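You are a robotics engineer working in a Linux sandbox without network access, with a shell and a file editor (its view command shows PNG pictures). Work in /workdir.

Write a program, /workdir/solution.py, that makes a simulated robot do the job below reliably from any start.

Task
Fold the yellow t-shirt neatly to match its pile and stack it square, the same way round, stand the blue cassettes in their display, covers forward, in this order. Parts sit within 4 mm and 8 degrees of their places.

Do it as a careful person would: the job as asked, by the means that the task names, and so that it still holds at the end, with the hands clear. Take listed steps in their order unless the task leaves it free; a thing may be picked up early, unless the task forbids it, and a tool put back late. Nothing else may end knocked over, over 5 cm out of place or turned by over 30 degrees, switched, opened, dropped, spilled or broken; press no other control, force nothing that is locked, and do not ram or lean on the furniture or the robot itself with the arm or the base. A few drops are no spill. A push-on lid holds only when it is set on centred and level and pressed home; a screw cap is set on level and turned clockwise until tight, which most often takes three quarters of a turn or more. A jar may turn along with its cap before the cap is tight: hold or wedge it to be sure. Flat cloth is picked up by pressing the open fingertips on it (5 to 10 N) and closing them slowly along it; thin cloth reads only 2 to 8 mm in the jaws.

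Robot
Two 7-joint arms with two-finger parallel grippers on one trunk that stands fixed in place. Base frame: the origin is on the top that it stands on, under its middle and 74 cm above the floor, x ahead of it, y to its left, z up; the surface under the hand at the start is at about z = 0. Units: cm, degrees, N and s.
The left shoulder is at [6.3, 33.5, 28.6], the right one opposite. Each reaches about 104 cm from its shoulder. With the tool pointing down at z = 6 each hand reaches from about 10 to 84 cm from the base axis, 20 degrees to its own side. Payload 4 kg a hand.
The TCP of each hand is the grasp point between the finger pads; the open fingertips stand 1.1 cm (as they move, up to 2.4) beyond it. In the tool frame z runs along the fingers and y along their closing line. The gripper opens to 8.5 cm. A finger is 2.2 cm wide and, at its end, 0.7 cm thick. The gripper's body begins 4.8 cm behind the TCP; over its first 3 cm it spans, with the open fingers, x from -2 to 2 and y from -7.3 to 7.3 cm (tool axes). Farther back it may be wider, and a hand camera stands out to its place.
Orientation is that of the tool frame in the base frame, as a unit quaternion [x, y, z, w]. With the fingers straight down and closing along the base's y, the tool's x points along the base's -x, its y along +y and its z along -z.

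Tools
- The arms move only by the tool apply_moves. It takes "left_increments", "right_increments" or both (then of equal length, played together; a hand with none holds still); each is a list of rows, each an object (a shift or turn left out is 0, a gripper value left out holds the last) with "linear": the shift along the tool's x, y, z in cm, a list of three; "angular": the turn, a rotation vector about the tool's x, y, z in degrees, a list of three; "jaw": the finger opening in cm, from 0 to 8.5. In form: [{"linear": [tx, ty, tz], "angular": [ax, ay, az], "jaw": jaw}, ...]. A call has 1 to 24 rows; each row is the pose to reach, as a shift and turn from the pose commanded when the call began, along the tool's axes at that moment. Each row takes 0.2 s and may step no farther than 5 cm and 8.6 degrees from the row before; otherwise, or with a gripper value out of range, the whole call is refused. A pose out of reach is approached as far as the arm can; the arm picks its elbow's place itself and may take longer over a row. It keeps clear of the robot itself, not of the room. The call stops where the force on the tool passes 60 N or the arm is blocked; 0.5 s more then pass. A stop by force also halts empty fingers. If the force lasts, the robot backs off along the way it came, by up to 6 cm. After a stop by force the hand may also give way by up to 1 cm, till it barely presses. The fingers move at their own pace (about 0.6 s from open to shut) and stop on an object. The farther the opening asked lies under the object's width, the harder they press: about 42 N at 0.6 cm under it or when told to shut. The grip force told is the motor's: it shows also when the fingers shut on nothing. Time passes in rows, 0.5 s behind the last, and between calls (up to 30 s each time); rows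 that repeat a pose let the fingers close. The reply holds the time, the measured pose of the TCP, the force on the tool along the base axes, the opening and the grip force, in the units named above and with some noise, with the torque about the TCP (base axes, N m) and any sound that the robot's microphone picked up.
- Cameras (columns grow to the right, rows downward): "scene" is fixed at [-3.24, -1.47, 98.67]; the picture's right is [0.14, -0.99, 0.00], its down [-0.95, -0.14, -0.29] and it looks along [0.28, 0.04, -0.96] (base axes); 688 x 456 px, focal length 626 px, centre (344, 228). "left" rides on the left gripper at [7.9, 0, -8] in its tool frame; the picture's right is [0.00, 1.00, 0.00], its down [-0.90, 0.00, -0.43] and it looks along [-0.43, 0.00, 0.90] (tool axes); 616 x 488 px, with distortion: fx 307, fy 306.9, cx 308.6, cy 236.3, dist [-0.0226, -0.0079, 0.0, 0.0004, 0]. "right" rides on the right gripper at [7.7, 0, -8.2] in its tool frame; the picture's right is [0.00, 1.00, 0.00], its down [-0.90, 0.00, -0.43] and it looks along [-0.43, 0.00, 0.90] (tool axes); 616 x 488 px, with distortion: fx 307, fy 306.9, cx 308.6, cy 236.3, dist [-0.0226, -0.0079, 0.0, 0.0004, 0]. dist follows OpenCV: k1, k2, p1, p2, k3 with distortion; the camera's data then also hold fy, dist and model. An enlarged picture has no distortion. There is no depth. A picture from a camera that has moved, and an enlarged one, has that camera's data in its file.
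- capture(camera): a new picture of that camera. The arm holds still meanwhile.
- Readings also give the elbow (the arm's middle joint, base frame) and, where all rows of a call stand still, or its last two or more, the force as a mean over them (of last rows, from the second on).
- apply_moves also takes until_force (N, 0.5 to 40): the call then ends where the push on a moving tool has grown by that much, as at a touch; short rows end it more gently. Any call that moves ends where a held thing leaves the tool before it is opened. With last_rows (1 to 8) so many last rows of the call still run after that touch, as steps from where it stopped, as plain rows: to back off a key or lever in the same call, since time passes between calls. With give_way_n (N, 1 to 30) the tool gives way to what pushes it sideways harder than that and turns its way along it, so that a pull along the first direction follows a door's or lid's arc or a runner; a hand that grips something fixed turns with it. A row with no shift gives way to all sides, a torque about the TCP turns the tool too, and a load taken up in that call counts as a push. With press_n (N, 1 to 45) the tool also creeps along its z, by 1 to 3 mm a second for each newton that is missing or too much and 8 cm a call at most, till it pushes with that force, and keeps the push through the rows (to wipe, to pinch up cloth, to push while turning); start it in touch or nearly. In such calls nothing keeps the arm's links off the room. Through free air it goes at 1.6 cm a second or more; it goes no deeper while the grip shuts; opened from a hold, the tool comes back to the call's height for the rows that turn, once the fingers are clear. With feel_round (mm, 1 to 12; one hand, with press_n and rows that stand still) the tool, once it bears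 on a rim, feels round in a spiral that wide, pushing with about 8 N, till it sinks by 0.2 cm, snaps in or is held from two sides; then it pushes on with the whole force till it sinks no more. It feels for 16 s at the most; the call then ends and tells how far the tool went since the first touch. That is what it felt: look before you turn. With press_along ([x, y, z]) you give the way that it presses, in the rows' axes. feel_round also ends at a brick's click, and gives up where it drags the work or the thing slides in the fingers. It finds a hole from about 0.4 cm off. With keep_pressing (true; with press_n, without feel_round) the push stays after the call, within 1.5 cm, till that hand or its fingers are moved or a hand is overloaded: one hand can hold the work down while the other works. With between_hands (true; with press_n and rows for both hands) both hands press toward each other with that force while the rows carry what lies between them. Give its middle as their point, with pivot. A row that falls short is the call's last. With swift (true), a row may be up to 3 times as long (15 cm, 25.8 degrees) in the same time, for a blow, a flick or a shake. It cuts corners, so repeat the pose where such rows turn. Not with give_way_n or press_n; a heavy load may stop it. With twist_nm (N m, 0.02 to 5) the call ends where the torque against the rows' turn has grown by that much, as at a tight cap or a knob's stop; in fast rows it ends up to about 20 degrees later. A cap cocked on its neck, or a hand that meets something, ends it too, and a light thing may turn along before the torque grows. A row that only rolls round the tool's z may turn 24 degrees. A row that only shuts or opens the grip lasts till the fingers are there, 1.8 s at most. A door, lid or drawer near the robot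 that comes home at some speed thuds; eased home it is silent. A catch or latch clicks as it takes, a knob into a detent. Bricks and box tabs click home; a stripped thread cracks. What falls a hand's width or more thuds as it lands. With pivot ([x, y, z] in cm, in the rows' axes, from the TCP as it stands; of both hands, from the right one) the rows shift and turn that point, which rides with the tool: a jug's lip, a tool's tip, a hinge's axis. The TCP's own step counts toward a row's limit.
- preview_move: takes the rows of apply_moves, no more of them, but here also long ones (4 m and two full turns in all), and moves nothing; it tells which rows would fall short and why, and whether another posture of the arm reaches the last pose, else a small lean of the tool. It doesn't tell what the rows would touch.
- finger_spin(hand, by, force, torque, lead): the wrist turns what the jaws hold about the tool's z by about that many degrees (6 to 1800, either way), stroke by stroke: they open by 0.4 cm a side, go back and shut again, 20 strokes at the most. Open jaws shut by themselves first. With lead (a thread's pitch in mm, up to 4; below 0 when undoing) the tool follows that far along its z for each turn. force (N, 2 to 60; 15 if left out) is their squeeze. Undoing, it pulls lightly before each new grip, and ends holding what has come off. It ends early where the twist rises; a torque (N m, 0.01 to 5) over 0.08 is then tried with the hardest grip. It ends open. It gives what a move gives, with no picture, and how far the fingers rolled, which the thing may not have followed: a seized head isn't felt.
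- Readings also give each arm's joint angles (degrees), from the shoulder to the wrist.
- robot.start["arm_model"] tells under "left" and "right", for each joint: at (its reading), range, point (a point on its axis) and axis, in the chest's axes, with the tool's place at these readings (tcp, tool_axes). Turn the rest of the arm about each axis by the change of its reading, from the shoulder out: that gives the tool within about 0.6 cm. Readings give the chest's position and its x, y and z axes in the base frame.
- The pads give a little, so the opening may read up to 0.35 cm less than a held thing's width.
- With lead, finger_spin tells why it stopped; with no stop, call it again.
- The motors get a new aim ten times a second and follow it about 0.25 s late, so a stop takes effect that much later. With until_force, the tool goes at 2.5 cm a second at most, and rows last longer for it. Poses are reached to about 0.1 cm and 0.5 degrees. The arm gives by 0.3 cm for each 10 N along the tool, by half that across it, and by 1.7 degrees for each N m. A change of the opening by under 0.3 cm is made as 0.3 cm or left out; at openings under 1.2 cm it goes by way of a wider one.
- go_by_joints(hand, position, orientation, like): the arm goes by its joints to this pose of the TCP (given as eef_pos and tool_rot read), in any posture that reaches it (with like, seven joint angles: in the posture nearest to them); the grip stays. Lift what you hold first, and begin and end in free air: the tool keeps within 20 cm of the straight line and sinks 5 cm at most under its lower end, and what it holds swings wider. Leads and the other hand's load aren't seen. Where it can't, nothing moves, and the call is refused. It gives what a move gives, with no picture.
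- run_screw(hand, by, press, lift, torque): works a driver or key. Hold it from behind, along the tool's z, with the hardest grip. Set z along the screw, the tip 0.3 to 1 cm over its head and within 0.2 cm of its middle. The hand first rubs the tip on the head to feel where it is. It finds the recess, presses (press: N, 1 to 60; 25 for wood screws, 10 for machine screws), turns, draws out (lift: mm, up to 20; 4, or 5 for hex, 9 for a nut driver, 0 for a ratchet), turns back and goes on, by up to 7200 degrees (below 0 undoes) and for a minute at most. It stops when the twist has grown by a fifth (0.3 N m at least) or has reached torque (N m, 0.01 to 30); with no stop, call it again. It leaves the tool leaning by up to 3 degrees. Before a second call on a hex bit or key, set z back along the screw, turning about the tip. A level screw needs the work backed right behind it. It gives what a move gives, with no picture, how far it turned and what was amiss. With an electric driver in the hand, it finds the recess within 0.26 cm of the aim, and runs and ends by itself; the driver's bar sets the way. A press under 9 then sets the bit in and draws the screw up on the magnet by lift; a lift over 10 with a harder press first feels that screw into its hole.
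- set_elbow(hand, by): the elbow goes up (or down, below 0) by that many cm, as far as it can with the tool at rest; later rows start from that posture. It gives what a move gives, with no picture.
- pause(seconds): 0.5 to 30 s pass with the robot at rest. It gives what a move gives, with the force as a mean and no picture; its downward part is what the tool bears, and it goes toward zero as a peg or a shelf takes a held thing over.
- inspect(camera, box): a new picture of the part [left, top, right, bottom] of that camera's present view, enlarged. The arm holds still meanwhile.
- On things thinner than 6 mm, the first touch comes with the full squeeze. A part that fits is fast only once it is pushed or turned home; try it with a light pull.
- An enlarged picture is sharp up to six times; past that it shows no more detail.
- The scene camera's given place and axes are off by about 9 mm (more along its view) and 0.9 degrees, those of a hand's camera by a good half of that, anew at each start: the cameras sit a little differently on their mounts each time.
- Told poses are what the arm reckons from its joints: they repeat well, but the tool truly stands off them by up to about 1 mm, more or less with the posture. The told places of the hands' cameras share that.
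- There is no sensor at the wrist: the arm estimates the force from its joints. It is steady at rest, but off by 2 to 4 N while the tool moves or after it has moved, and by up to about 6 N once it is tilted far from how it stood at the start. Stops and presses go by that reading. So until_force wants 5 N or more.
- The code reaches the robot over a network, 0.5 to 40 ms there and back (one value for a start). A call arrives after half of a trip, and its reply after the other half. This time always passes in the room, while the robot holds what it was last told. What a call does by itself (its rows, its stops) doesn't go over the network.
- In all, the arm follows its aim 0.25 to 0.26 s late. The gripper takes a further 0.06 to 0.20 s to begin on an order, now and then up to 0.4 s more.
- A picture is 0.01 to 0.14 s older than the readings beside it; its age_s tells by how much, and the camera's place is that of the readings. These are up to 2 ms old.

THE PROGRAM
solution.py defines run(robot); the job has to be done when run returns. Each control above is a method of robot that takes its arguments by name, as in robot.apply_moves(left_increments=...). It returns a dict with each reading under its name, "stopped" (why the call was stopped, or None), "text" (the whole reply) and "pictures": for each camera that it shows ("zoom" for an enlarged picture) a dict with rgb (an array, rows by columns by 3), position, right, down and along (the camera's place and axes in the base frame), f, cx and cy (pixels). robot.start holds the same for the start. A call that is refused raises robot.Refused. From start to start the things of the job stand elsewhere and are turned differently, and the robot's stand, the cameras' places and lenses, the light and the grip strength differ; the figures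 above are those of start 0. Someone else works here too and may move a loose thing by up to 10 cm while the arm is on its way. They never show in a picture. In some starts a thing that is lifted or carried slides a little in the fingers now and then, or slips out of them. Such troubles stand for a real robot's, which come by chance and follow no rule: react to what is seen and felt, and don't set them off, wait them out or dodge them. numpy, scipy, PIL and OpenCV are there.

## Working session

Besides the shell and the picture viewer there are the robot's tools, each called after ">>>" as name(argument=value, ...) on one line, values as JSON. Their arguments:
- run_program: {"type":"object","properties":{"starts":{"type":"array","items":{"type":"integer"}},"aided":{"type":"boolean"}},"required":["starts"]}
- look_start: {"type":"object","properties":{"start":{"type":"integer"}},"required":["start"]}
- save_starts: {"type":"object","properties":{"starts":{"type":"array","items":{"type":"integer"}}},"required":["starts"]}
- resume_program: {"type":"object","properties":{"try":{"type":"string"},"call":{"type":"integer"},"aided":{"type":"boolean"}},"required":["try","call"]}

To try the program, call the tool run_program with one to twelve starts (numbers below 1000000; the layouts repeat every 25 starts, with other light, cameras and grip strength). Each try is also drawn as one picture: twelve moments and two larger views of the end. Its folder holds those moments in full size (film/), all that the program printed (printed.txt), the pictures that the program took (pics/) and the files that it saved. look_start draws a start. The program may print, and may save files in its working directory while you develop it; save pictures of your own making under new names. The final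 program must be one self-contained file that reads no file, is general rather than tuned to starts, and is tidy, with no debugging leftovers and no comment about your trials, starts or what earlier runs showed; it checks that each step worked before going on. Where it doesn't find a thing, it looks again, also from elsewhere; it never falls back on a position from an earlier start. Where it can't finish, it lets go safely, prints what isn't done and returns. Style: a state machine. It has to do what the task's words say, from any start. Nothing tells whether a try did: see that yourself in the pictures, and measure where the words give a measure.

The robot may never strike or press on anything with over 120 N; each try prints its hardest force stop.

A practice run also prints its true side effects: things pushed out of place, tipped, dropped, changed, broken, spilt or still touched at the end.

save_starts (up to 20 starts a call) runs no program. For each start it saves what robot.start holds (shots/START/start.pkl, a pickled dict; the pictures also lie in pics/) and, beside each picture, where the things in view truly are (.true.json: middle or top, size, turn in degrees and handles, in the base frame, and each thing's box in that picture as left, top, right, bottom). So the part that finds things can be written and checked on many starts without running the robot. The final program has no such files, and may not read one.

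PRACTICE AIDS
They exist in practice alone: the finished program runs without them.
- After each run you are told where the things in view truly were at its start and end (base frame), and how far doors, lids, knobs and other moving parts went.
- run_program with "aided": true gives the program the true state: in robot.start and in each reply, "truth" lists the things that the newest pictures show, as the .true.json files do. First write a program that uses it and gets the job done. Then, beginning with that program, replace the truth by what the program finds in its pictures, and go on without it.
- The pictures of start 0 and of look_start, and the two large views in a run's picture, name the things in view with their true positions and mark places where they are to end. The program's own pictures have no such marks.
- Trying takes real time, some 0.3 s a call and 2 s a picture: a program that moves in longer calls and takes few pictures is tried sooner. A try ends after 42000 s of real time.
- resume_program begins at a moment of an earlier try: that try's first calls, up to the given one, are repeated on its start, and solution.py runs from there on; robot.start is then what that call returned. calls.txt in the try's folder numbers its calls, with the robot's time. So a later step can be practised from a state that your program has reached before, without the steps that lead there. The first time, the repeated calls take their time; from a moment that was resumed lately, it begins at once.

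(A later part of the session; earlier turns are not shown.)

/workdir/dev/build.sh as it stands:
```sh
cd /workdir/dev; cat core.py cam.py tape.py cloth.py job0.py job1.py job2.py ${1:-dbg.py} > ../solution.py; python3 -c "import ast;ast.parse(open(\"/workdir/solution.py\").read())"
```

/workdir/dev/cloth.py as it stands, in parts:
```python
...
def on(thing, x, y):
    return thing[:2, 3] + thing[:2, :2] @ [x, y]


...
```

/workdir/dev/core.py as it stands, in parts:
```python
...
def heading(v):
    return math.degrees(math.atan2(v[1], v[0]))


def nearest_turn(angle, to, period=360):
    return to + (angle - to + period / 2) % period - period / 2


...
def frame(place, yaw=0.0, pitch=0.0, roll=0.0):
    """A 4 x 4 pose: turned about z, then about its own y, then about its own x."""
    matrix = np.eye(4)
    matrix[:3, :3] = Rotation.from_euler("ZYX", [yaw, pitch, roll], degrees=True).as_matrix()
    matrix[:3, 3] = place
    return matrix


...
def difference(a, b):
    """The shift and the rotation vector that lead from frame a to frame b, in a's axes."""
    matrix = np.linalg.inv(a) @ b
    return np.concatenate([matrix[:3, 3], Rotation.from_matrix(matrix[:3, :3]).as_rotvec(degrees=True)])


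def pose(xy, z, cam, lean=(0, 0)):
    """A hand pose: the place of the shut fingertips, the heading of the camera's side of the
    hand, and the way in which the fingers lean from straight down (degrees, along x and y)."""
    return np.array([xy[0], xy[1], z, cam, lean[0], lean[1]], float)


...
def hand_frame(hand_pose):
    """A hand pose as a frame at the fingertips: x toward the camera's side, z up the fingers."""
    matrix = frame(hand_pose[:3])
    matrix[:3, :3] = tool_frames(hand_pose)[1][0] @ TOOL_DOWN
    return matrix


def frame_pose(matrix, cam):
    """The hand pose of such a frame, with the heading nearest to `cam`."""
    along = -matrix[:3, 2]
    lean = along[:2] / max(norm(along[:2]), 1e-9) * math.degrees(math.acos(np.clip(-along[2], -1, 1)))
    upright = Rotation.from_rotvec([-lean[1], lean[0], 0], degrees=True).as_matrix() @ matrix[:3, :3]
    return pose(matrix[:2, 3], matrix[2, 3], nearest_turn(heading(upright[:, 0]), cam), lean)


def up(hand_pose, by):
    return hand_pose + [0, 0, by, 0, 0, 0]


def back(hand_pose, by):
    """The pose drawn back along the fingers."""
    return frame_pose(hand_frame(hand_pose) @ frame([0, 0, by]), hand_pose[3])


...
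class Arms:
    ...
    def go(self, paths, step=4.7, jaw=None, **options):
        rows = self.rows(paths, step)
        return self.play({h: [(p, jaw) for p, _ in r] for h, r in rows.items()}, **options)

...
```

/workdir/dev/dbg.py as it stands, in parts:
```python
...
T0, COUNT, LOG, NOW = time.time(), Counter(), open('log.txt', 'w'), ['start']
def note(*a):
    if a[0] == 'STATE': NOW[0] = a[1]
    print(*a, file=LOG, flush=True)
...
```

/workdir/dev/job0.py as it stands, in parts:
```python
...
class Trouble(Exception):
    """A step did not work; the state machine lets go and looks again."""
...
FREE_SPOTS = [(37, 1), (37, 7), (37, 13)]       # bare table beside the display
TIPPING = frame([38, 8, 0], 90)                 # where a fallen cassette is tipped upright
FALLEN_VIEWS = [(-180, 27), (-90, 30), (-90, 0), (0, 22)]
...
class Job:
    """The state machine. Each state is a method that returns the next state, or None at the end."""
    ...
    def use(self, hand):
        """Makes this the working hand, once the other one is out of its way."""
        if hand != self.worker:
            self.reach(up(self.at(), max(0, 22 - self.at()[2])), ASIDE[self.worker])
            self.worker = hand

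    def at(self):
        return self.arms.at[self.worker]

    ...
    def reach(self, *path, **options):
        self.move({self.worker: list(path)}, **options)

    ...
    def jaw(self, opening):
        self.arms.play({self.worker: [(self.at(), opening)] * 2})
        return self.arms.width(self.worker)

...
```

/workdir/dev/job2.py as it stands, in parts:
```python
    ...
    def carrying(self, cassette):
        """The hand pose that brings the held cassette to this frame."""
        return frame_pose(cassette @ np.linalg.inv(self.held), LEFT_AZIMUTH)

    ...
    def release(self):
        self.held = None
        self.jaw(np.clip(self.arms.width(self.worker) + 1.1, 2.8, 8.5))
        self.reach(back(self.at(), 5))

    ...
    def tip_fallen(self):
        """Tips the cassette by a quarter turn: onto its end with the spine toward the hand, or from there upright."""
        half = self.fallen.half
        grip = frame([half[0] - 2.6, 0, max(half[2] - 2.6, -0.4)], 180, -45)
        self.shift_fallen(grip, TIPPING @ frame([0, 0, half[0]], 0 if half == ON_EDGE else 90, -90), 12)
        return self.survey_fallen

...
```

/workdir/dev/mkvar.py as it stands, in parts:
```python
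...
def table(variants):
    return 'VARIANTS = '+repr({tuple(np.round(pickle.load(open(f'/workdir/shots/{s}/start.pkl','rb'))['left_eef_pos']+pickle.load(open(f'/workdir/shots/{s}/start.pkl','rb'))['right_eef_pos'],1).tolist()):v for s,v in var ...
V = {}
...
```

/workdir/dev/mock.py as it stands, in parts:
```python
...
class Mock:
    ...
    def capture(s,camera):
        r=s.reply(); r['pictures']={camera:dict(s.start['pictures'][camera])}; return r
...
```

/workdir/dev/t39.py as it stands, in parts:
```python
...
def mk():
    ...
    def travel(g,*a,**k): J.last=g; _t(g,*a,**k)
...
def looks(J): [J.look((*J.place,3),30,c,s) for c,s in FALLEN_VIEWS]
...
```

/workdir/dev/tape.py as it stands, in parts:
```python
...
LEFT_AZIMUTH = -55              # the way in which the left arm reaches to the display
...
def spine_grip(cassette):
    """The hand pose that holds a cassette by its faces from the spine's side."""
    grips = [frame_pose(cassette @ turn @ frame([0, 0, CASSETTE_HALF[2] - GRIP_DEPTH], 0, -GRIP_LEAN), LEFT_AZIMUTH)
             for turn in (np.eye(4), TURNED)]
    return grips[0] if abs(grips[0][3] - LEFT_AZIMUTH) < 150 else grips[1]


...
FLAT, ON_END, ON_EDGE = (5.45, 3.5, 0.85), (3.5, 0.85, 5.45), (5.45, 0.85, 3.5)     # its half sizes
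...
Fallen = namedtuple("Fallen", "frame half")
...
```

```bash
cd /workdir/dev; cat cloth.py; cat dbg.py; cat t39.py; cat mock.py
```

```text
# ---------------------------------------------------------------- the t-shirt and its pile
# A shirt's frame lies in the middle of its hem, or of its folded end, with x toward the collar.

CELL = 0.2                      # of a map of the cloth
BODY_WIDTH, BODY_LENGTH = 31.2, 44.5
PILE_TOP = 5.1
LAYERS = {1: 0.07, 2: 0.3, 4: 0.58}    # the least that the jaws read with so many layers pinched

Cloth = namedtuple("Cloth", "points outline printed whole")
Corner = namedtuple("Corner", "place outward angle index")
Panel = namedtuple("Panel", "frame width length flaw")


def local(thing, points):
    return (np.asarray(points) - thing[:2, 3]) @ thing[:2, :2]


def on(thing, x, y):
    return thing[:2, 3] + thing[:2, :2] @ [x, y]


def see_cloth(pictures, middle, half):
    """The largest piece of yellow cloth within `half` of `middle`, mapped at that height; or None."""
    warm = red = seen = 0
    for picture in pictures:
        layers = [picture.view(image, frame(middle), half, CELL) for image in (picture.warm, picture.red, picture.clear)]
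        warm, red, seen = (np.where(seen, old, new) for old, new in zip((warm, red, seen), layers))
    places = np.array(middle[:2]) + CELL * (np.moveaxis(np.indices(seen.shape), 0, -1) - np.array(seen.shape) // 2)
    yellow = ((warm + 0.5 * red > 0.42) & (warm > 0.25) & (red > -0.05) & (seen > 0)).astype(np.uint8)
    yellow = cv2.morphologyEx(cv2.morphologyEx(yellow, cv2.MORPH_CLOSE, np.ones((3, 3))), cv2.MORPH_OPEN, np.ones((3, 3)))
    outline = max(cv2.findContours(yellow, cv2.RETR_EXTERNAL, cv2.CHAIN_APPROX_NONE)[0], key=cv2.contourArea, default=None)
    if outline is None or cv2.contourArea(outline) * CELL ** 2 < 25:
        return None
    mask = cv2.drawContours(np.zeros_like(yellow), [outline], 0, 1, -1)
    inner = cv2.erode(mask, np.ones((7, 7))) > 0
    printed = inner & (red - warm > np.median((red - warm)[mask > 0]) + 0.13) & (red > np.median(red[mask > 0]) + 0.05)
    whole = not (cv2.dilate(mask, np.ones((7, 7))) > seen).any()
    return Cloth(places[mask > 0], places[outline[:, 0, 1], outline[:, 0, 0]], places[printed], whole)


def corners(cloth, reach=2.2):
    """The jutting corners of the outline, each with the heading in which it points."""
    count, line = int(reach / CELL), cloth.outline
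    before, after = (np.roll(line, shift, axis=0) - line for shift in (count, -count))
    turning = np.sign(cv2.contourArea(line.astype(np.float32), True))
    angle = np.degrees(np.arctan2(turning * (after[:, 0] * before[:, 1] - after[:, 1] * before[:, 0]),
                                  (before * after).sum(axis=1))) % 360 + 1e-6 * np.arange(len(line))
    sharpest = np.min([np.roll(angle, shift) for shift in range(-count, count + 1)], axis=0)
    return [Corner(line[k], heading(-before[k] / norm(before[k]) - after[k] / norm(after[k])), angle[k], k)
            for k in np.flatnonzero((angle <= sharpest) & (angle < 145))]


def spread_from(corner, place):
    """How well a corner serves to pull the cloth away from that place: the farther and sharper, the better."""
    return norm(corner.place - place) - 0.03 * corner.angle


def some_corners(cloth):
    """The corners of the cloth or, where it has too few, points all round it."""
    found = corners(cloth)
    return found if len(found) > 1 else [Corner(place, heading(place - cloth.points.mean(axis=0)), 180, 0)
                                         for place in cloth.outline[::10]]


def far_pair(cloth):
    """The two corners that lie farthest apart."""
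    return max(itertools.combinations(some_corners(cloth), 2), key=lambda c: spread_from(c[0], c[1].place) - 0.03 * c[1].angle)


def lowest_corner(cloth, ends):
    """The corner that hung lowest while the cloth was held at `ends`, where it has just been let go."""
    ends = ends or [cloth.points.mean(axis=0)]
    chord = np.linspace(ends[0], ends[-1], 20)
    return max(some_corners(cloth), key=lambda corner: min(spread_from(corner, place) for place in chord))


def area(points):
    return len(points) * CELL ** 2


def within(thing, points, begin, end, half):
    """Those of the points that lie in a box along the x of a frame."""
    along, across = local(thing, points).T
    return points[(begin < along) & (along < end) & (abs(across) < half)]


def find_hem(cloth, ends):
    """The panel of the edge that is most like the hem, or None: straight between two square corners, as long as the
    body is wide, with plain cloth behind it, and opposite the `ends` at which the shirt has just been let go."""
    best, line = (6.2, None), cloth.outline
    for first, second in itertools.permutations(corners(cloth, 3), 2):
        width = norm(second.place - first.place)
        between = np.roll(line, -first.index, axis=0)[:(second.index - first.index) % len(line) + 1]
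        hem = frame([*(first.place + second.place) / 2, 0], heading(second.place - first.place) + 90)
        hem = hem if np.median(local(hem, cloth.points)[:, 0]) > 0 else hem @ TURNED
        bow = local(hem, between)[:, 0]
        cost = abs(width - BODY_WIDTH + 0.9) + 2 * bow.max() - 1.2 * bow.min()
        cost += (abs(first.angle - 90) + abs(second.angle - 90)) / 40 + 20 * (1 - area(within(hem, cloth.points, 2, 14, 13)) / 312)
        cost += 3 * (area(within(hem, cloth.printed, 0, 9, 16)) > 5)
        if len(ends) == 2:
            cost += max(0, abs(heading(local(hem, np.mean(ends, axis=0)))) - 15) / 6
        if cost < best[0]:
            best = cost, Panel(hem, width, 0, 0)
    note('hem', round(best[0], 1))
    return best[1]


def sides(cloth, axes, stations):
    """How far the cloth reaches to the right and to the left at these places along the x of a frame."""
    along, across = local(axes, cloth.points).T
    return np.array([[pick(across[abs(along - station) < CELL]) for station in np.clip(stations, along.min(), along.max())]
                     for pick in (np.min, np.max)])


def fit_panel(cloth, yaw, reach):
    """The part of the cloth that has two straight sides for `reach` from the end at which it begins along yaw.
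    Its flaw is the most that these sides stray from two parallel lines."""
    for _ in range(3):
        axes = frame([0, 0, 0], yaw)
        along, across = local(axes, cloth.points).T
        edges = sides(cloth, axes, np.percentile(along, 0.5) + np.arange(3, reach))
        half = edges.shape[1] // 2
        yaw += math.degrees(math.atan(np.mean(np.median(edges[:, half:2 * half] - edges[:, :half], axis=1)) / half))
    right, left = np.median(edges, axis=1)
    middle = (left + right) / 2
    end = np.median([along[abs(across - middle - k * (left - right) / 12) < CELL].min(initial=99) for k in range(-5, 6)])
    return Panel(axes @ frame([end, middle, 0]), left - right + CELL, along.max() - end + CELL,
                 abs(edges - [[right], [left]]).max())


def face_up(cloth, hem):
    """Whether the side with the print is on top at the hem: the broad lettering then lies before the round logo."""
    along, across = local(hem, cloth.printed).T
    if area(along) < 6:
        return False
    aside = abs(across - np.median(across))
    broad = (aside > 4.6) & (aside < 8.5)
    note('face', area(along), area(along[broad]), np.median(along[broad]) if broad.any() else 0, np.median(along[aside < 3]))
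    return area(along[broad]) > 1.5 and np.median(along[broad]) < np.percentile(along[aside < 3], 55)


def find_packet(cloth):
    """The panel of a folded shirt. Its print lies nearer to the folded end than to the collar."""
    middle, _, angle = cv2.minAreaRect(cloth.outline.astype(np.float32))
    if area(cloth.printed) < 15:
        return None
    return fit_panel(cloth, nearest_turn(angle, heading(middle - cloth.printed.mean(axis=0)), 90), 17)


def hover(opening):
    """The height from which a pinch with that opening begins: the fingertips draw back as they open."""
    return 2.1 - 0.135 * opening


def fold_line(hem_end, shoulder_end):
    """The frame midway between the ends of a fold, with x toward the shoulder, and half their distance."""
    return frame([*(hem_end + shoulder_end) / 2, 0], heading(shoulder_end - hem_end)), norm(shoulder_end - hem_end) / 2


def both(middle, line, half, z, cams=(-180, -180), lean=(0, 0), inward=(0, 0)):
    """The poses of two hands on a line that runs from the right one to the left one; `cams` count from that line."""
    return {hand: pose(np.add(middle, side * half * unit(line)), z, line + cam, np.subtract(lean, side * tilt * unit(line)))
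            for hand, side, cam, tilt in zip(HANDS, (1, -1), cams, inward)}


def face_to_face(middle, line, half, z, lean=(0, 0)):
    """Two such hands with their cameras toward each other. Close together, their wrists lean apart."""
    return both(middle, line, half, z, (-180, 0), lean, 5 * np.maximum(0, np.array([14.5, 15.8]) - half))


def paths(*stops):
    return {hand: [stop[hand] for stop in stops] for hand in stops[0]}


import pickle, time
np.set_printoptions(precision=2, suppress=True, linewidth=200)
T0, COUNT, LOG, NOW = time.time(), Counter(), open('log.txt', 'w'), ['start']
def note(*a):
    if a[0] == 'STATE': NOW[0] = a[1]
    print(*a, file=LOG, flush=True)
_play, _picture = Arms.play, Arms.picture
def play(self, rows, **o):
    ok = _play(self, rows, **o); L = self.reading; COUNT['calls'] += 1
    note('  .', 't', L['t'], 'real %.0f' % (time.time() - T0), *[f"{h[0]} {np.round(self.measured(h), 1).tolist()} w{L[h + '_grip_width']} e{np.round(L[h + '_elbow']).astype(int).tolist()}" for h in rows], (L['stopped'] or '')[:90], '' if ok else 'EARLY',
         *[l[:140] for l in L['text'].split('\n') if l and not l.startswith(('left_', 'right_', 'chest', 't:', 'left joints allow', 'right joints allow', 'taken', 'stopped'))])
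    if time.time() - T0 > REAL or L['t'] > TMAX or COUNT['calls'] > 900: raise Kill()
    return ok
def picture(self, mount):
    p = _picture(self, mount); COUNT['pic'] += 1; name = '%02d_%s' % (COUNT['pic'], NOW[0])
    pickle.dump((dict(self.reading['pictures']['left']), self.reading.get('truth'), mount, {h: self.measured(h) for h in HANDS}), open(name + '.pkl', 'wb'))
    note('  pic', name)
    return p
Arms.play, Arms.picture = play, picture
TMAX, REAL = 300, 3600
class Kill(BaseException): pass
def run(robot):
    try: Job(robot).run()
    except Kill: print('killed in', NOW[0])
def snap(self, cam, tag=''):
    r = self.robot.capture(camera=cam); COUNT['pic'] += 1
    pickle.dump((dict(r['pictures'][cam]), r.get('truth')), open('%02d_%s_%s%s.pk' % (COUNT['pic'], NOW[0], cam, tag), 'wb'))
_carry = Job.carry
def carry(self, *a, **o):
    _carry(self, *a, **o)
    if len(a) > 1 and len(a[0]) == 2:
        snap(self, 'scene')
Job.carry = carry
exec(open('t22.py').read().split("if __name__")[0])
def mk():
    m,J=job(); J.stand=frame([23,-20,0]); J.filled=[0,1,2]; J.square_up()
    m.boxes={'stand':(np.array([14.6,-26.4,0]),np.array([27,-13.6,11.7])),'front':(np.array([27,-26.4,0]),np.array([30.2,-13.6,8.5]))}
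    def touch(goal,force=6,step=.5):
        J.reach(goal if J.at()[2]-goal[2]<10 else up(goal,1)); return np.allclose(goal[:2],J.last[:2],atol=.01) and not J.arms.width(J.worker)>8.4 and J.hold
    _j=J.jaw; J.hold=False
    def jaw(o):
        J.hold=o in(6.5,1.2); return _j(o)+0.5
    _t=J.travel
    def travel(g,*a,**k): J.last=g; _t(g,*a,**k)
    J.touch,J.jaw,J.travel=touch,jaw,travel; return m,J
def looks(J): [J.look((*J.place,3),30,c,s) for c,s in FALLEN_VIEWS]
for half,x,y,yaw,roll in ((FLAT,40,-24,0,0),(FLAT,40,-31,180,-10),(FLAT,40,-15,0,-23),(FLAT,40,-20,90,0),(FLAT,35.2,-20,90,0),(FLAT,45,-33,50,0),(FLAT,25,-35,0,0),(FLAT,22,-5,-100,0),(FLAT,38,8,-90,0),(ON_END,40,-20,170,0),(ON_EDGE,40,-20,0,0),(FLAT,44,-4,-130,0)):
    m,J=mk(); J.fallen=Fallen(frame([x,y,half[2]+.9],yaw,0,roll),half); J.place=np.array([x,y],float); looks(J); rep('  views',m)
    n=J.fetch_fallen(); print(half,x,y,yaw,n.__name__,end=' '); rep('',m); print()
    if n==J.drag_cassette: J.hold=True; n(); rep('  drag',m)
    looks(J); rep('  views2',m)
for half in FLAT,ON_END,ON_EDGE:
    m,J=mk(); J.place=TIPPING[:2,3]; looks(J); m.verbose=True; J.fallen=Fallen(TIPPING@frame([0,0,half[2]]),half); J.tip_fallen(); m.verbose=False; looks(J); rep('tip',m)
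"""Kinematic stand-in for the robot: follows rows by IK, reports joint limits and clearances."""
import sys; sys.path.insert(0,'/workdir/dev')
import numpy as np, pickle
from scipy.spatial.transform import Rotation as Rot
from kin import Arm
def seg(a,b,r,n=8): return [(a+(b-a)*k/(n-1),r) for k in range(n)]
class Mock:
    class Refused(Exception): pass
    def __init__(s,start=0,verbose=True):
        s.start=pickle.load(open(f'/workdir/shots/{start}/start.pkl','rb'))
        s.arm={h:Arm(h,s.start) for h in('left','right')}; s.q={h:a.at.copy() for h,a in s.arm.items()}
        s.cmd={h:s.arm[h].fk(s.q[h])[:2] for h in s.arm}; s.jaw={h:8.5 for h in s.arm}; s.t=0; s.verbose=verbose; s.n=0; s.bad=[]
    def parts(s,h):
        p,R,P,A=s.arm[h].fk(s.q[h]); T=lambda x,y,z:p+R@np.array([x,y,z]); w=1.5+s.jaw[h]*0.55
        d={'base':seg(P[1]*[1,1,0],P[1],4.7),'upper':seg(P[1],P[3],4.6,12),'fore':seg(P[3],P[5],4.3,10),'wrist':seg(P[5],T(0,0,-11),4.2),
           'vision':seg(T(6,-3,-17),T(6,3,-17),2.5,3),'cam':seg(T(8.3,-1,-9.5),T(8.3,1,-9.5),2.6,2),
           'body':seg(T(0,-w,-6),T(0,w,-6),2.0,4),'fing':seg(T(0,-s.jaw[h]/2-.4,1),T(0,-s.jaw[h]/2-.8,-4),1,3)+seg(T(0,s.jaw[h]/2+.4,1),T(0,s.jaw[h]/2+.8,-4),1,3)}
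        return {k:(np.array([c for c,_ in v]),v[0][1]) for k,v in d.items()}
    def clear(s):
        L,R=s.parts('left'),s.parts('right'); out=[]
        D=lambda a,b:np.linalg.norm(a[0][:,None]-b[0][None],axis=2).min()-a[1]-b[1]
        for a in L:
            for b in R: out.append((D(L[a],R[b]),'L.%s-R.%s'%(a,b)))
        pole=(np.array([[-7,0,z] for z in range(0,80,3)],float),3.0); foot=(np.array([[x,0,z] for x in(-4,0,1) for z in(2,6,9)],float),5.0)
        for n,X in(('L',L),('R',R)):
            for a in('wrist','vision','cam','body','fing'):
                out+=[(D(X[a],X['base']),f'{n}.{a}-base'),(D(X[a],X['upper']),f'{n}.{a}-upper'),(D(X[a],foot),f'{n}.{a}-post')]
                if a!='fing':
                    out.append(((X[a][0][:,2].min()-X[a][1])+(0 if X[a][0][:,0].min()<53 else 50),f'{n}.{a}-table'))
            for a in X: out.append((D(X[a],pole),f'{n}.{a}-pole'))
            if getattr(s,'boxes',None):
                for a in('vision','cam','body','fing'):
                    for nm,(lo,hi) in s.boxes.items():
                        out.append((np.linalg.norm(X[a][0]-np.clip(X[a][0],lo,hi),axis=1).min()-X[a][1],f'{n}.{a}-{nm}'))
        return min(out)
    def reply(s):
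        r={'t':round(s.t,1),'stopped':None,'text':'','pictures':{}}
        for h in s.arm:
            p,R=s.cmd[h]; r[h+'_eef_pos']=p.tolist(); r[h+'_tool_rot']=Rot.from_matrix(R).as_quat().tolist(); r[h+'_ft_force']=[0,0,0]
            r[h+'_grip_width']=max(s.jaw[h],0.4); r[h+'_finger_force']=0; r[h+'_joint angles']=s.q[h].round().tolist()
        return r
    def apply_moves(s,left_increments=None,right_increments=None,**kw):
        rows={h:v for h,v in(('left',left_increments),('right',right_increments)) if v}; c0=dict(s.cmd); n=len(next(iter(rows.values()))); s.n+=1
        assert n<=24 and all(len(v)==n for v in rows.values())
        worst=(99,''); err=(0,'')
        for i in range(n):
            for h,v in rows.items():
                p0,R0=c0[h]; p=p0+R0@np.array(v[i]['linear']); R=R0@Rot.from_rotvec(v[i]['angular'],degrees=True).as_matrix()
                st=np.linalg.norm(p-s.cmd[h][0]); tu=np.degrees(Rot.from_matrix(R@s.cmd[h][1].T).magnitude())
                if not kw.get('swift') and (st>5 or tu>8.6): raise s.Refused(f'{h} row {i} step {st} turn {tu}')
                s.cmd[h]=(p,R); s.jaw[h]=v[i].get('jaw',s.jaw[h]); s.q[h],e=s.arm[h].ik(p,R,s.q[h]); err=max(err,(e,h))
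            worst=min(worst,s.clear())
        s.t+=0.2*n+0.5
        if worst[0]<1.5 or err[0]>0.1: s.bad.append((s.n,worst,err))
        if s.verbose: print('  call %d t %.1f rows %d clear %.1f %s'%(s.n,s.t,n,*worst),'IK ERR %.1f %s'%err if err[0]>0.1 else '',*[f'{h[0]}{s.cmd[h][0].round().astype(int).tolist()} q{s.q[h].round().astype(int).tolist()}' for h in rows])
        return s.reply()
    def go_by_joints(s,hand,position,orientation,like):
        R=Rot.from_quat(orientation).as_matrix(); s.q[hand],e=s.arm[hand].ik(position,R,like,200); s.cmd[hand]=(np.array(position),R); s.t+=5
        if s.verbose: print('  joints',hand,s.q[hand].round(),round(e,2))
        return s.reply()
    def capture(s,camera):
        r=s.reply(); r['pictures']={camera:dict(s.start['pictures'][camera])}; return r
    def pause(s,seconds): s.t+=seconds; r=s.reply(); return r
```

```bash
cd /workdir/dev; cat t22.py | head -40; time python3 t39.py 2>&1 | tail -70
```

```text
exec(open('/workdir/dev/lib2.py').read()+''.join(open('/workdir/dev/'+f).read() for f in('job0.py','job1.py','job2.py')))
from mock import Mock
import json
PILES=pickle.load(open("piles.pkl","rb"))
LAYERS={1:0.07,2:0.07,4:0.07}
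def job():
    m=Mock(0,False); J=Job(m); J.square_up(); views(J); m.bad=[]; m.n=0; m.t=0; return m,J
def rep(name,m):
    if m.bad: print(name,'t%.0f'%m.t,[(n,'%.1f'%w[0],w[1],'%.1f'%e[0]) for n,w,e in m.bad])
    m.bad=[]; m.n=0; m.t=0
def views(J):
    J.withdraw()
    for v in SHIRT_VIEWS[:2]: J.look(*v)
if __name__=='__main__':
    C=lambda x,y,o:Corner(np.array([x,y],float),o,80,0)
    for diag,first,second in ((False,C(25,7,-120),C(45,32,80)),(False,C(15,15,170),C(34,20,80)),(False,C(48,33,40),C(44,30,80)),(False,C(25,38,100),C(40,26,40)),(False,C(45,-5,-60),C(30,30,80)),
                                   (True,C(25,7,-120),C(47,31,60)),(True,C(41,3,-80),C(21,38,120)),(True,C(20,12,-100),C(47,31,60))):
        m,J=job(); J.visits['stretch_shirt']=2; J.diagonal=diag; J.ends=[np.array([21.,38]),np.array([47.,31])]
        see_cloth=lambda *a:1; q=[first,second]; lowest_corner=lambda *a:q.pop(0); some_corners=lambda c:[second]
        J.see_shirt=lambda a:[J.look(*v) for v in SHIRT_VIEWS]
        J.open_shirt(); rep(f'open {diag} {first.place}',m); J.stretch_shirt(); views(J); rep('   stretch',m)
    for W,(x,y,yaw,face) in itertools.product((30.5,27),((10,10.6,10,False),(11,12,8,False),(33,7,76,True),(33,7,76,False),(36,9,76,True),(32,5,80,False),(47,15,170,True),(47,15,170,False),(25,10,40,False),(25,10,40,True),(40,10,120,True),(40,10,120,False),(30,38,-90,True),(30,38,-90,False))):
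        m,J=job(); J.panel=Panel(frame([x,y,0],yaw),W,0,0); J.face=face
        st=J.spread_shirt if J.hem_grips(face) else J.turn_shirt if J.hem_grips(not face) else None
        if st: st(); views(J)
        rep(f'{W,x,y,yaw,face} {st and st.__name__}',m)
    for x in (10,12.5):
        m,J=job(); J.panel=Panel(frame([x,11,0],10),31,0,0); J.fold_first_side(); views(J); rep('fold1',m)
    sides=lambda *a:np.full((2,5),-12.)
    m,J=job(); J.panel=Panel(frame([33.2,37,0],-90),24,44.5,0); J.fold_second_side(); views(J); rep(f'fold2',m)
    for c in PILES:
        m,J=job(); pile=Panel(frame([*c[:2],0],c[2]+90)@frame([-11.4,0,0]),18.9,22.9,0)
        J.see_pile=lambda h:J.look((*c[:2],h),48,0); find_packet=lambda c:pile
        J.panel=Panel(frame([30.2,37,0],-90),17.5,44.5,0); J.stack_shirt(); rep(f"stack {c}",m); J.withdraw(); J.look((*c[:2],5),48,0); J.unstack_shirt(); views(J); rep(f"  unstack {c}",m)
    for line,mid,half,z,cams in ((165,(30,5),24,32,(-180,-180)),(92,(58,18),14,22,(-180,0)),(100,(20,13),14,5,(-180,0)),(-10,(33,10),14,22,(-180,0)),(180,(30,16),6.5,28,(-180,-180))):
        for lost in HANDS:
            m,J=job(); J.arms.go(paths(both((32,12),line,15,34,cams),both(mid,line,half,z,cams,inward=(0,17*(half<8)))),jaw=0); m.bad=[]; m.t=0
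            J.holds_cloth=lambda h:h!=lost; J.let_go(); views(J); rep(f'let_go {line} {lost}',m)
    J.clear_hands(); rep('clear',m)
  views t22 [(5, '-1.0', 'L.upper-pole', '0.0')]
(5.45, 3.5, 0.85) 40 -24 0 survey_fallen  t15 [(1, '0.2', 'L.upper-pole', '0.0')]

  views2 t17 [(3, '16.1', 'L.vision-upper', '2.7'), (4, '16.7', 'L.vision-upper', '0.6')]
  views t22 [(5, '-4.2', 'L.fore-R.upper', '0.0')]
(5.45, 3.5, 0.85) 40 -31 180 survey_fallen  t15 [(1, '-3.6', 'L.fore-R.upper', '0.0')]

  views2 t17 [(3, '16.1', 'L.vision-upper', '2.7'), (4, '16.7', 'L.vision-upper', '0.6')]
(5.45, 3.5, 0.85) 40 -15 0 survey_fallen 
  views2 t17 [(3, '16.1', 'L.vision-upper', '2.7'), (4, '16.7', 'L.vision-upper', '0.6')]
  views t22 [(5, '0.9', 'L.fore-pole', '0.0')]
(5.45, 3.5, 0.85) 40 -20 90 survey_fallen 
  views2 t17 [(3, '16.1', 'L.vision-upper', '2.7'), (4, '16.7', 'L.vision-upper', '0.6')]
  views t22 [(5, '-0.9', 'L.fore-pole', '0.0')]
(5.45, 3.5, 0.85) 35.2 -20 90 drag_cassette  t4 [(1, '-0.1', 'L.fore-pole', '0.0')]

  views2 t16 [(2, '14.6', 'L.body-upper', '13.4'), (3, '21.7', 'L.body-table', '13.4'), (4, '12.4', 'L.fing-stand', '11.5'), (5, '11.7', 'L.fing-stand', '10.3'), (6, '13.9', 'L.fore-pole', '29.0')]
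  views t22 [(5, '-2.1', 'L.fore-R.upper', '0.0')]
(5.45, 3.5, 0.85) 45 -33 50 survey_fallen  t15 [(1, '-2.4', 'L.fore-R.upper', '0.0')]

  views2 t17 [(3, '16.1', 'L.vision-upper', '2.7'), (4, '16.7', 'L.vision-upper', '0.6')]
  views t22 [(5, '-7.9', 'L.wrist-R.upper', '0.0')]
(5.45, 3.5, 0.85) 25 -35 0 survey_fallen  t15 [(1, '-7.1', 'L.wrist-R.upper', '0.0'), (2, '1.0', 'R.body-stand', '0.0'), (3, '0.6', 'R.body-stand', '0.0')]

  views2 t17 [(3, '16.1', 'L.vision-upper', '2.7'), (4, '16.7', 'L.vision-upper', '0.6')]
  views t22 [(5, '-4.7', 'L.fore-pole', '0.0')]
(5.45, 3.5, 0.85) 22 -5 -100 survey_fallen  t18 [(1, '-4.9', 'L.fore-pole', '0.0')]

  views2 t17 [(3, '16.1', 'L.vision-upper', '2.7'), (4, '16.7', 'L.vision-upper', '0.6')]
(5.45, 3.5, 0.85) 38 8 -90 survey_fallen 
  views2 t17 [(3, '16.1', 'L.vision-upper', '2.7'), (4, '16.7', 'L.vision-upper', '0.6')]
  views t22 [(5, '0.9', 'L.fore-pole', '0.0')]
(3.5, 0.85, 5.45) 40 -20 170 survey_fallen 
  views2 t16 [(3, '16.1', 'L.vision-upper', '2.7'), (4, '16.7', 'L.vision-upper', '0.6')]
  views t22 [(5, '0.9', 'L.fore-pole', '0.0')]
(5.45, 0.85, 3.5) 40 -20 0 survey_fallen 
  views2 t17 [(3, '16.1', 'L.vision-upper', '2.7'), (4, '16.7', 'L.vision-upper', '0.6')]
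(5.45, 3.5, 0.85) 44 -4 -130 survey_fallen 
  views2 t17 [(3, '16.1', 'L.vision-upper', '2.7'), (4, '16.7', 'L.vision-upper', '0.6')]
  call 6 t 25.2 rows 14 clear 7.6 L.body-table  l[38, 16, 5] q[-8, 45, 1, 130, -77, 46, 173]
  call 7 t 25.9 rows 1 clear 4.4 L.body-table  l[38, 13, 2] q[-29, 58, -36, 129, -76, 15, 173]
  call 8 t 26.8 rows 2 clear 4.4 L.body-table  l[38, 13, 2] q[-29, 58, -36, 129, -76, 15, 173]
  call 9 t 30.9 rows 18 clear 9.1 L.body-table  l[39, 8, 11] q[31, 57, 14, 70, -25, 99, -12]
  call 10 t 31.6 rows 1 clear 6.7 L.cam-table  l[39, 8, 8] q[31, 59, 14, 70, -25, 96, -11]
  call 11 t 32.5 rows 2 clear 6.7 L.cam-table  l[39, 8, 8] q[31, 59, 14, 70, -25, 96, -11]
  call 12 t 33.4 rows 2 clear 12.5 L.body-table  l[43, 8, 12] q[29, 60, 14, 60, -25, 105, -14]
  call 6 t 25.0 rows 13 clear 11.1 L.wrist-upper  l[38, 14, 13] q[-4, 31, 1, 130, -68, 50, 154]
  call 7 t 25.7 rows 1 clear 12.2 L.body-table  l[38, 11, 10] q[-1, 36, -2, 131, -77, 45, 161]
  call 8 t 26.6 rows 2 clear 12.2 L.body-table  l[38, 11, 10] q[-1, 36, -2, 131, -77, 45, 161]
  call 9 t 30.7 rows 18 clear 9.8 L.body-table  l[43, 8, 8] q[35, 65, 27, 62, -34, 104, -6]
  call 10 t 31.4 rows 1 clear 6.8 L.body-table  l[43, 8, 5] q[35, 68, 27, 62, -35, 101, -5]
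  call 11 t 32.3 rows 2 clear 6.8 L.body-table  l[43, 8, 5] q[35, 68, 27, 62, -35, 101, -5]
  call 12 t 33.2 rows 2 clear 8.6 L.body-table  l[46, 8, 8] q[32, 69, 27, 51, -35, 110, -8]
  call 6 t 25.2 rows 14 clear 11.1 L.wrist-upper  l[38, 16, 9] q[-2, 38, 8, 130, -72, 53, 166]
  call 7 t 25.9 rows 1 clear 8.3 L.body-table  l[38, 13, 6] q[1, 43, 5, 131, -82, 49, 172]
  call 8 t 26.8 rows 2 clear 8.3 L.body-table  l[38, 13, 6] q[1, 43, 5, 131, -82, 49, 172]
  call 9 t 30.1 rows 14 clear 7.5 L.cam-front  l[38, 5, 11] q[73, 57, 32, 75, 3, 87, 43]
  call 10 t 30.8 rows 1 clear 6.7 L.cam-table  l[38, 5, 8] q[73, 60, 31, 75, 2, 85, 42]
  call 11 t 31.7 rows 2 clear 6.7 L.cam-table  l[38, 5, 8] q[73, 60, 31, 75, 2, 85, 42]
  call 12 t 32.6 rows 2 clear 6.0 L.cam-front  l[38, 2, 12] q[73, 60, 31, 66, 2, 94, 42]
real	0m9.620s
user	0m9.142s
sys	0m0.737s
```

```bash
cd /workdir/dev; sed -i 's/^FALLEN_VIEWS = .*/FALLEN_VIEWS = [(-90, 0), (-90, 30), (-180, 27)]/' job0.py; cat > t40.py <<'E'
exec(open('t39.py').read().split("for half,x,y,yaw,roll")[0])
print({h:np.round(a.range if hasattr(a,'range') else 0).tolist() for h,a in Mock(0,False).arm.items()})
for x,y,yaw in itertools.product((38,41),(3,8),(60,75,90,110)):
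    TIPPING=frame([x,y,0],yaw); out=[]
    for half in FLAT,ON_END,ON_EDGE:
        m,J=mk(); J.place=TIPPING[:2,3]; looks(J); Q=[]; _a=m.apply_moves
        def am(**k):
            r=_a(**k); Q.append(m.q['left'].copy()); return r
        m.apply_moves=am
        J.fallen=Fallen(TIPPING@frame([0,0,half[2]]),half); J.tip_fallen(); looks(J); Q=np.abs(Q).max(0)
        out.append(f'{Q[3:].round().astype(int).tolist()} {[(n,round(w[0],1),w[1],round(e[0],1)) for n,w,e in m.bad]}')
    print(x,y,yaw,*out)
E
python3 t40.py; sed -n 1,30p kin.py
```

```text
{'left': 0, 'right': 0}
38 3 60 [126, 52, 110, 155] [] [126, 52, 110, 155] [] [126, 54, 108, 157] [(8, np.float64(0.7), 'L.cam-front', np.float64(0.0)), (9, np.float64(0.7), 'L.cam-front', np.float64(0.0)), (10, np.float64(-0.9), 'L.cam-stand', np.float64(0.0))]
38 3 75 [125, 60, 111, 156] [] [125, 57, 111, 154] [] [126, 58, 108, 156] [(8, np.float64(1.1), 'L.cam-front', np.float64(0.0)), (9, np.float64(1.1), 'L.cam-front', np.float64(0.0)), (10, np.float64(1.0), 'L.cam-front', np.float64(0.0))]
38 3 90 [130, 83, 109, 172] [] [129, 82, 111, 158] [] [130, 88, 108, 171] []
38 3 110 [141, 119, 109, 173] [] [140, 122, 107, 173] [] [141, 119, 108, 173] []
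38 8 60 [124, 50, 111, 162] [] [124, 50, 110, 162] [] [124, 51, 109, 164] []
38 8 75 [124, 60, 111, 162] [] [124, 56, 111, 160] [] [124, 57, 109, 163] []
38 8 90 [130, 76, 110, 173] [] [130, 76, 112, 160] [] [131, 80, 108, 170] []
38 8 110 [142, 107, 113, 173] [] [141, 103, 107, 163] [] [141, 107, 108, 173] []
41 3 60 [120, 50, 110, 155] [] [120, 50, 110, 155] [] [120, 52, 107, 156] [(10, np.float64(1.2), 'L.cam-front', np.float64(0.0))]
41 3 75 [120, 52, 110, 154] [] [120, 50, 110, 154] [] [120, 52, 107, 156] []
41 3 90 [125, 84, 110, 171] [] [124, 72, 110, 153] [] [125, 77, 107, 160] []
41 3 110 [141, 119, 115, 173] [] [140, 119, 112, 173] [] [142, 116, 109, 173] []
41 8 60 [119, 48, 110, 160] [] [119, 48, 110, 160] [] [119, 50, 108, 162] []
41 8 75 [118, 53, 111, 159] [] [118, 51, 111, 159] [] [119, 51, 108, 162] []
41 8 90 [125, 78, 112, 170] [] [125, 69, 111, 158] [] [125, 72, 107, 161] []
41 8 110 [143, 110, 115, 173] [] [141, 109, 112, 173] [] [142, 105, 111, 173] []
import sys; sys.path.insert(0,'/workdir/dev')
from lib0 import *
S=pickle.load(open('/workdir/shots/0/start.pkl','rb'))
class Arm:
    def __init__(s,h,start=S):
        m=start['arm_model'][h]; c=np.array(start['chest position'])
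        s.at=np.array(m['at']); s.rng=np.array(m['range']); s.pt=np.array(m['point'])+c; s.ax=np.array(m['axis']); s.ax/=np.linalg.norm(s.ax,axis=1)[:,None]
        s.tcp=np.array(m['tcp'])+c; s.R0=Rot.from_quat(start[h+'_tool_rot']).as_matrix()
    def fk(s,q):
        R=np.eye(3); t=np.zeros(3); P=[];A=[]
        Rs=Rot.from_rotvec(s.ax*np.radians(q-s.at)[:,None]).as_matrix()
        for i in range(7):
            P.append(R@s.pt[i]+t); A.append(R@s.ax[i])
            t=t+R@(s.pt[i]-Rs[i]@s.pt[i]); R=R@Rs[i]
        return R@s.tcp+t,R@s.R0,np.array(P),np.array(A)
    def ik(s,p,R,q,n=60):
        q=np.array(q,float)
        for _ in range(n):
            p1,R1,P,A=s.fk(q)
            e=np.r_[np.asarray(p)-p1,20*Rot.from_matrix(R@R1.T).as_rotvec()]
            if np.linalg.norm(e)<0.02: break
            J=np.vstack([np.cross(A,p1-P).T,20*A.T])
            w=np.ones(7)
            for k in range(2):
                dq=w*(J.T@np.linalg.solve((J*w)@J.T+2*np.eye(6),e))
                hit=((q<=s.rng[:,0]+2)&(dq<0))|((q>=s.rng[:,1]-2)&(dq>0))
                if not hit.any(): break
                w[hit]=0
            dq=np.degrees(dq); dq*=min(1,15/max(1e-9,abs(dq).max()))
            q=np.clip(q+dq,s.rng[:,0]+2,s.rng[:,1]-2)
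```

```bash
cd /workdir/dev; sed -i 's/^TIPPING = frame(\[38, 8, 0\], 90) /TIPPING = frame([41, 8, 0], 70) /' job0.py; python3 t39.py 2>&1 | grep -v "call " | grep -v '^$'; cat mkvar.py; cat var.py | cut -c1-260; cat ../shots/0/pics/000_scene.true.json | head -c 1500; cat vs.py; cat lib2.py
```

```text
(5.45, 3.5, 0.85) 40 -24 0 survey_fallen 
(5.45, 3.5, 0.85) 40 -31 180 survey_fallen 
(5.45, 3.5, 0.85) 40 -15 0 survey_fallen 
(5.45, 3.5, 0.85) 40 -20 90 survey_fallen 
(5.45, 3.5, 0.85) 35.2 -20 90 drag_cassette 
(5.45, 3.5, 0.85) 45 -33 50 survey_fallen 
(5.45, 3.5, 0.85) 25 -35 0 survey_fallen  t16 [(3, '1.0', 'R.body-stand', '0.0'), (4, '0.6', 'R.body-stand', '0.0')]
(5.45, 3.5, 0.85) 22 -5 -100 survey_fallen 
(5.45, 3.5, 0.85) 38 8 -90 survey_fallen 
(3.5, 0.85, 5.45) 40 -20 170 survey_fallen 
(5.45, 0.85, 3.5) 40 -20 0 survey_fallen 
(5.45, 3.5, 0.85) 44 -4 -130 survey_fallen 
# mkvar.py: writes the variant table keyed by the start's left hand position
import pickle,numpy as np
def table(variants):
    return 'VARIANTS = '+repr({tuple(np.round(pickle.load(open(f'/workdir/shots/{s}/start.pkl','rb'))['left_eef_pos']+pickle.load(open(f'/workdir/shots/{s}/start.pkl','rb'))['right_eef_pos'],1).tolist()):v for s,v in variants.items()})+'''
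V = {}
_init = Job.__init__
def init(self, robot):
    V.update(VARIANTS[min(VARIANTS, key=lambda k: norm(np.subtract(k, list(robot.start['left_eef_pos']) + list(robot.start['right_eef_pos']))))]); note('V', V); _init(self, robot)
Job.__init__ = init
'''
VARIANTS = {(54.3, 0.4, 28.8, 48.4, -44.6, 31.1): {}, (45.9, 3.3, 37.5, 51.3, -37.0, 31.6): {}, (45.3, 8.0, 37.3, 54.7, -42.0, 27.0): {}, (45.0, 9.6, 27.3, 36.2, -28.4, 32.8): {'drop': 'left'}, (45.9, 3.4, 37.5, 44.1, -31.7, 27.9): {}, (45.2, 8.6, 26.5, 36.0, 
V = {}
_init = Job.__init__
def init(self, robot):
    V.update(VARIANTS[min(VARIANTS, key=lambda k: norm(np.subtract(k, list(robot.start['left_eef_pos']) + list(robot.start['right_eef_pos']))))]); note('V', V); _init(self, robot)
Job.__init__ = init

TMAX, REAL = 700, 9300
_face_up, _find_hem, _tauten = face_up, find_hem, Job.tauten
def face_up(cloth, hem):
    return _face_up(cloth, hem) != bool(V.pop('face', 0))
def find_hem(cloth, ends):
    found = _find_hem(cloth, ends)
    return None if found and V.pop('nohem', 0) else found
def tauten(self, stop):
    hand = V.pop('drop', None)
    if hand:
        self.arms.play({hand: [(self.arms.at[hand], 4)] * 3})
        raise Trouble('forced drop')
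    return _tauten(self, stop)
Job.tauten = tauten
{"time_s": 0.0, "things": [{"name": "yellow kids t-shirt", "centre": [29.3, 20.9, 3.2], "corners": [[39.1, 16.5, 0.2], [22.2, 30.9, 0.4], [19.2, 26.0, 0.4], [34.1, 9.2, 0.8]], "top_z": 11.1, "own_corners": [[21.4, 20.5, 0.1], [28.6, 21.4, 0.1], [34.2, 11.1, 0.1], [23.8, 28.6, 0.1]], "lies_open": 0.2, "neck": [37.7, 18.7, 0.5], "box": [162, 139, 306, 252]}, {"name": "stepped cassette stand", "centre": [24.7, -18.5, 4.4], "size": [12.8, 16.8, 7.0], "yaw": 90.0, "tilt": 0, "foot_top_z": [0.9, 7.9], "box": [420, 196, 516, 313]}, {"name": "blue album cassette", "centre": [41.7, -25.3, 4.4], "size": [10.9, 1.7, 7.0], "yaw": 179.0, "tilt": 0, "foot_top_z": [0.9, 7.9], "box": [508, 115, 536, 195]}, {"name": "blue album cassette", "centre": [41.7, -20.9, 4.4], "size": [10.9, 1.7, 7.0], "yaw": -179.0, "tilt": 0, "foot_top_z": [0.9, 7.9], "box": [483, 111, 507, 191]}, {"name": "blue album cassette", "centre": [41.8, -16.5, 4.4], "size": [10.9, 1.7, 7.0], "yaw": 180.0, "tilt": 0, "foot_top_z": [0.9, 7.9], "box": [455, 107, 481, 187]}, {"name": "blue album cassette", "centre": [41.8, -12.1, 4.4], "size": [10.9, 1.7, 7.0], "yaw": 179.0, "tilt": 0, "foot_top_z": [0.9, 7.9], "box": [429, 103, 454, 183]}, {"name": "white tape board", "centre": [31.9, -18.6, 0.5], "size": [18.0, 33.0, 0.9], "yaw": 90.0, "tilt": 0, "foot_top_z": [0.0, 0.9], "box": [403, 115, 529, 322]}]}# vs.py cols cell run_dir:first:last ...: ortho mosaics of the survey pictures (hem corners red, cuffs blue)
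from lib2 import *
cols=int(sys.argv[1]); cell=float(sys.argv[2]); ims=[]
for arg in sys.argv[3:]:
    d,lo,hi=arg.split(':'); groups=[]
    for f in sorted(glob.glob('../runs/'+d+'/*.pkl'),key=lambda f:int(f.split('/')[-1].split('_')[0])):
        n=f.split('/')[-1][:-4]; k=int(n.split('_')[0]); st=n.split('_',1)[1]
        if not int(lo)<=k<=int(hi) or st not in('survey_shirt','survey_strip'): continue
        p,tr,h=load(f)
        if abs(h[0,3]-29.2)<1.5 or not groups: groups.append([d[-2:]+' '+n[:3],[p],tr])
        else: groups[-1][1].append(p)
    for n,ps,tr in groups:
        sh=[t for t in tr or [] if 'kids' in t['name']]; mid=np.array([32,16,0.4])
        im=draw(ps,mid,(25,29),None,[],n,cell=cell)
        for i,c in enumerate(sh[0]['own_corners'] if sh else []):
            cv2.circle(im,tuple(((np.array(c[:2])-mid[:2])/cell+np.array(im.shape[:2])//2).round().astype(int)[::-1].tolist()),3,(0,0,255) if i<2 else (255,0,0),-1)
        ims.append(im)
grid(ims,cols)
import pickle,time,glob,re,sys
def note(*a): pass
exec(''.join(open('/workdir/dev/'+f).read() for f in ('core.py','cam.py','tape.py','cloth.py')))
np.set_printoptions(precision=2,suppress=True,linewidth=190)
def load(f):
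    d,tr,mount,hands=pickle.load(open(f,'rb')); return Picture(d,mount),tr,hand_frame(hands['left'])
def true_stand(tr):
    st=[t for t in tr if 'stand' in t['name']]
    return frame([*st[0]['centre'][:2],0],st[0]['yaw']-90) if st else None
def draw(pics,middle,half,cloth,marks=(),name='',cell=0.125):
    rgb=0; seen=0
    for p in pics:
        v=p.view(p.rgb,frame(middle),half,cell); c=p.view(p.clear,frame(middle),half,cell)[...,None]
        rgb=np.where(seen,rgb,v); seen=np.where(seen,seen,c)
    im=np.ascontiguousarray(np.where(seen,rgb,rgb//2)[:,:,::-1].astype(np.uint8))
    px=lambda q:tuple(((np.asarray(q)[:2]-middle[:2])/cell+np.array(im.shape[:2])//2).round().astype(int)[::-1].tolist())
    for x in range(-10,70,10):
        cv2.putText(im,str(x),(0,px((x,0))[1]+4),0,0.35,(255,255,255))
        for y in range(-40,80,10): cv2.drawMarker(im,px((x,y)),(255,255,255),0,4)
    for y in range(-40,80,10): cv2.putText(im,str(y),(px((0,y))[0]-8,10),0,0.35,(255,255,255))
    if cloth is not None:
        for q in cloth.outline: cv2.circle(im,px(q),0,(255,0,255))
        for q in cloth.printed: cv2.circle(im,px(q),0,(255,0,0))
    for m in marks:
        m=np.array(m)
        if m.ndim==1: cv2.circle(im,px(m),3,(0,0,255),-1)
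        else: cv2.polylines(im,[np.array([px(q) for q in m])],False,(255,255,0))
    cv2.putText(im,name,(4,im.shape[0]-5),0,0.42,(0,0,255)); return im
def grid(ims,cols):
    H=max(i.shape[0] for i in ims); W=max(i.shape[1] for i in ims); rows=-(-len(ims)//cols)
    M=np.zeros((rows*H,cols*W,3),np.uint8)
    for k,im in enumerate(ims): M[k//cols*H:k//cols*H+im.shape[0],k%cols*W:k%cols*W+im.shape[1]]=im
    cv2.imwrite('/workdir/dev/v.png',M)
def box(P): return [on(P.frame,x,y*P.width/2) for x,y in((0,1),(P.length,1),(P.length,-1),(0,-1),(0,1))]
```

```bash
cd /workdir/dev; cat > var2_body.py <<'E'

TMAX, REAL = 650, 2700
def survey_pile(self):
    self.undone.pop(0); self.recovery = self.put_down
    return self.survey_cassettes
Job.survey_pile = survey_pile
_insert, _find_fallen = Job.insert_cassette, find_fallen
def tell(self, tag):
    r = self.robot.capture(camera='scene'); COUNT['pic'] += 1
    pickle.dump((dict(r['pictures']['scene']), r.get('truth')), open('%02d_%s_scene.pk' % (COUNT['pic'], tag), 'wb'))
    note('TRUTH', tag, [(t['centre'], t.get('yaw'), t.get('tilt')) for t in r.get('truth') or [] if 'cassette' in t['name']])
def insert_cassette(self):
    if V.get('at') != len(self.filled):
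        return _insert(self)
    V.pop('at'); c = self.cassette; kind = V['kind']
    if kind == 'push':
        self.release(); self.jaw(0)
        a = pose(c[:2, 3] + [0, 2.5 * V['side']], 6.8, -90)
        self.travel(a, 12); self.arms.go({'left': [a + [0, -V['by'] * V['side'], 0, 0, 0, 0]]}, 1.0); self.reach(up(self.at(), 8))
    else:
        xy = np.array(V.get('xy', c[:2, 3] + V.get('dxy', (0, 0))), float)
        if 'by_stand' in V: xy = on(self.stand, *V['by_stand'])
        goal = frame([*xy, V.get('z', 4.9)], heading(c[:2, 0]) + V.get('yaw', 0), V.get('pitch', 0), V.get('roll', 0))
        self.travel(self.carrying(goal), 14 if 'xy' in V or 'by_stand' in V or 'dxy' in V else 0)
        self.jaw(V.get('jaw', 5)); self.reach(back(self.at(), 6)); self.held = None
    self.reach(up(self.at(), 10)); self.use('right'); self.worker = 'left'; tell(self, 'event')
    raise Trouble('forced')
Job.insert_cassette = insert_cassette
def find_fallen(pictures, place):
    f = _find_fallen(pictures, place)
    if f and f.half == ON_END and V.pop('flip', 0):
        return Fallen(TIPPING @ frame([0, 0, 0]) @ frame([*difference(TIPPING, f.frame)[:3]], nearest_turn(difference(TIPPING, f.frame)[5], 0, 180)), f.half)
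    return f
E
cat > mk2.py <<'E'
from mkvar import table
S={0:dict(at=0,kind='drop',roll=-24),1:dict(at=0,kind='push',side=1,by=6),2:dict(at=1,kind='drop',roll=-24),3:dict(at=3,kind='drop',roll=24),
4:dict(at=2,kind='push',side=1,by=6),5:dict(at=3,kind='drop',by_stand=(12.5,0),yaw=-90,roll=24),6:dict(at=1,kind='drop',xy=(38,-2),yaw=-30,pitch=64,z=7.0),
7:dict(at=2,kind='drop',dxy=(0,4),yaw=-40,roll=-24,flip=1),8:dict(at=0,kind='drop',z=13,roll=8,pitch=10,jaw=3),9:dict(at=2,kind='drop',by_stand=(4.2,1),yaw=-80,z=16),
10:dict(at=1,kind='drop',by_stand=(11,6),yaw=-45,z=14,pitch=10),11:dict(at=0,kind='drop',dxy=(0,-1.6),z=4.5,jaw=2.2)}
open('var2.py','w').write(table(S)+open('var2_body.py').read())
E
python3 mk2.py; sh build.sh "dbg.py var2.py"; python3 - <<'E'
exec(open('/workdir/dev/lib2.py').read())
print(frame([0,0,0],0,0,-24)[:3,2], frame([0,0,0],-90,0,24)[:3,2])
for p in (64,-64):
    held=np.linalg.inv(hand_frame(spine_grip(frame([40,-12,4.4]))))@frame([40,-12,4.4])
    print(p,frame_pose(frame([38,-2,7],-30,p,0)@np.linalg.inv(held),LEFT_AZIMUTH))
E
```

```text
[0.   0.41 0.91] [-0.41 -0.    0.91]
64 [ 38.54  -2.31   7.31 -30.   -48.5   28.  ]
-64 [ 37.46  -1.69   7.31 -30.    62.35 -36.  ]
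```

```bash
cd /workdir/dev; sed -i 's/xy=(38,-2),yaw=-30,pitch=64/xy=(39,0),yaw=60,pitch=64/' mk2.py; python3 mk2.py; sh build.sh "dbg.py var2.py"
```

```text
(no output)
```

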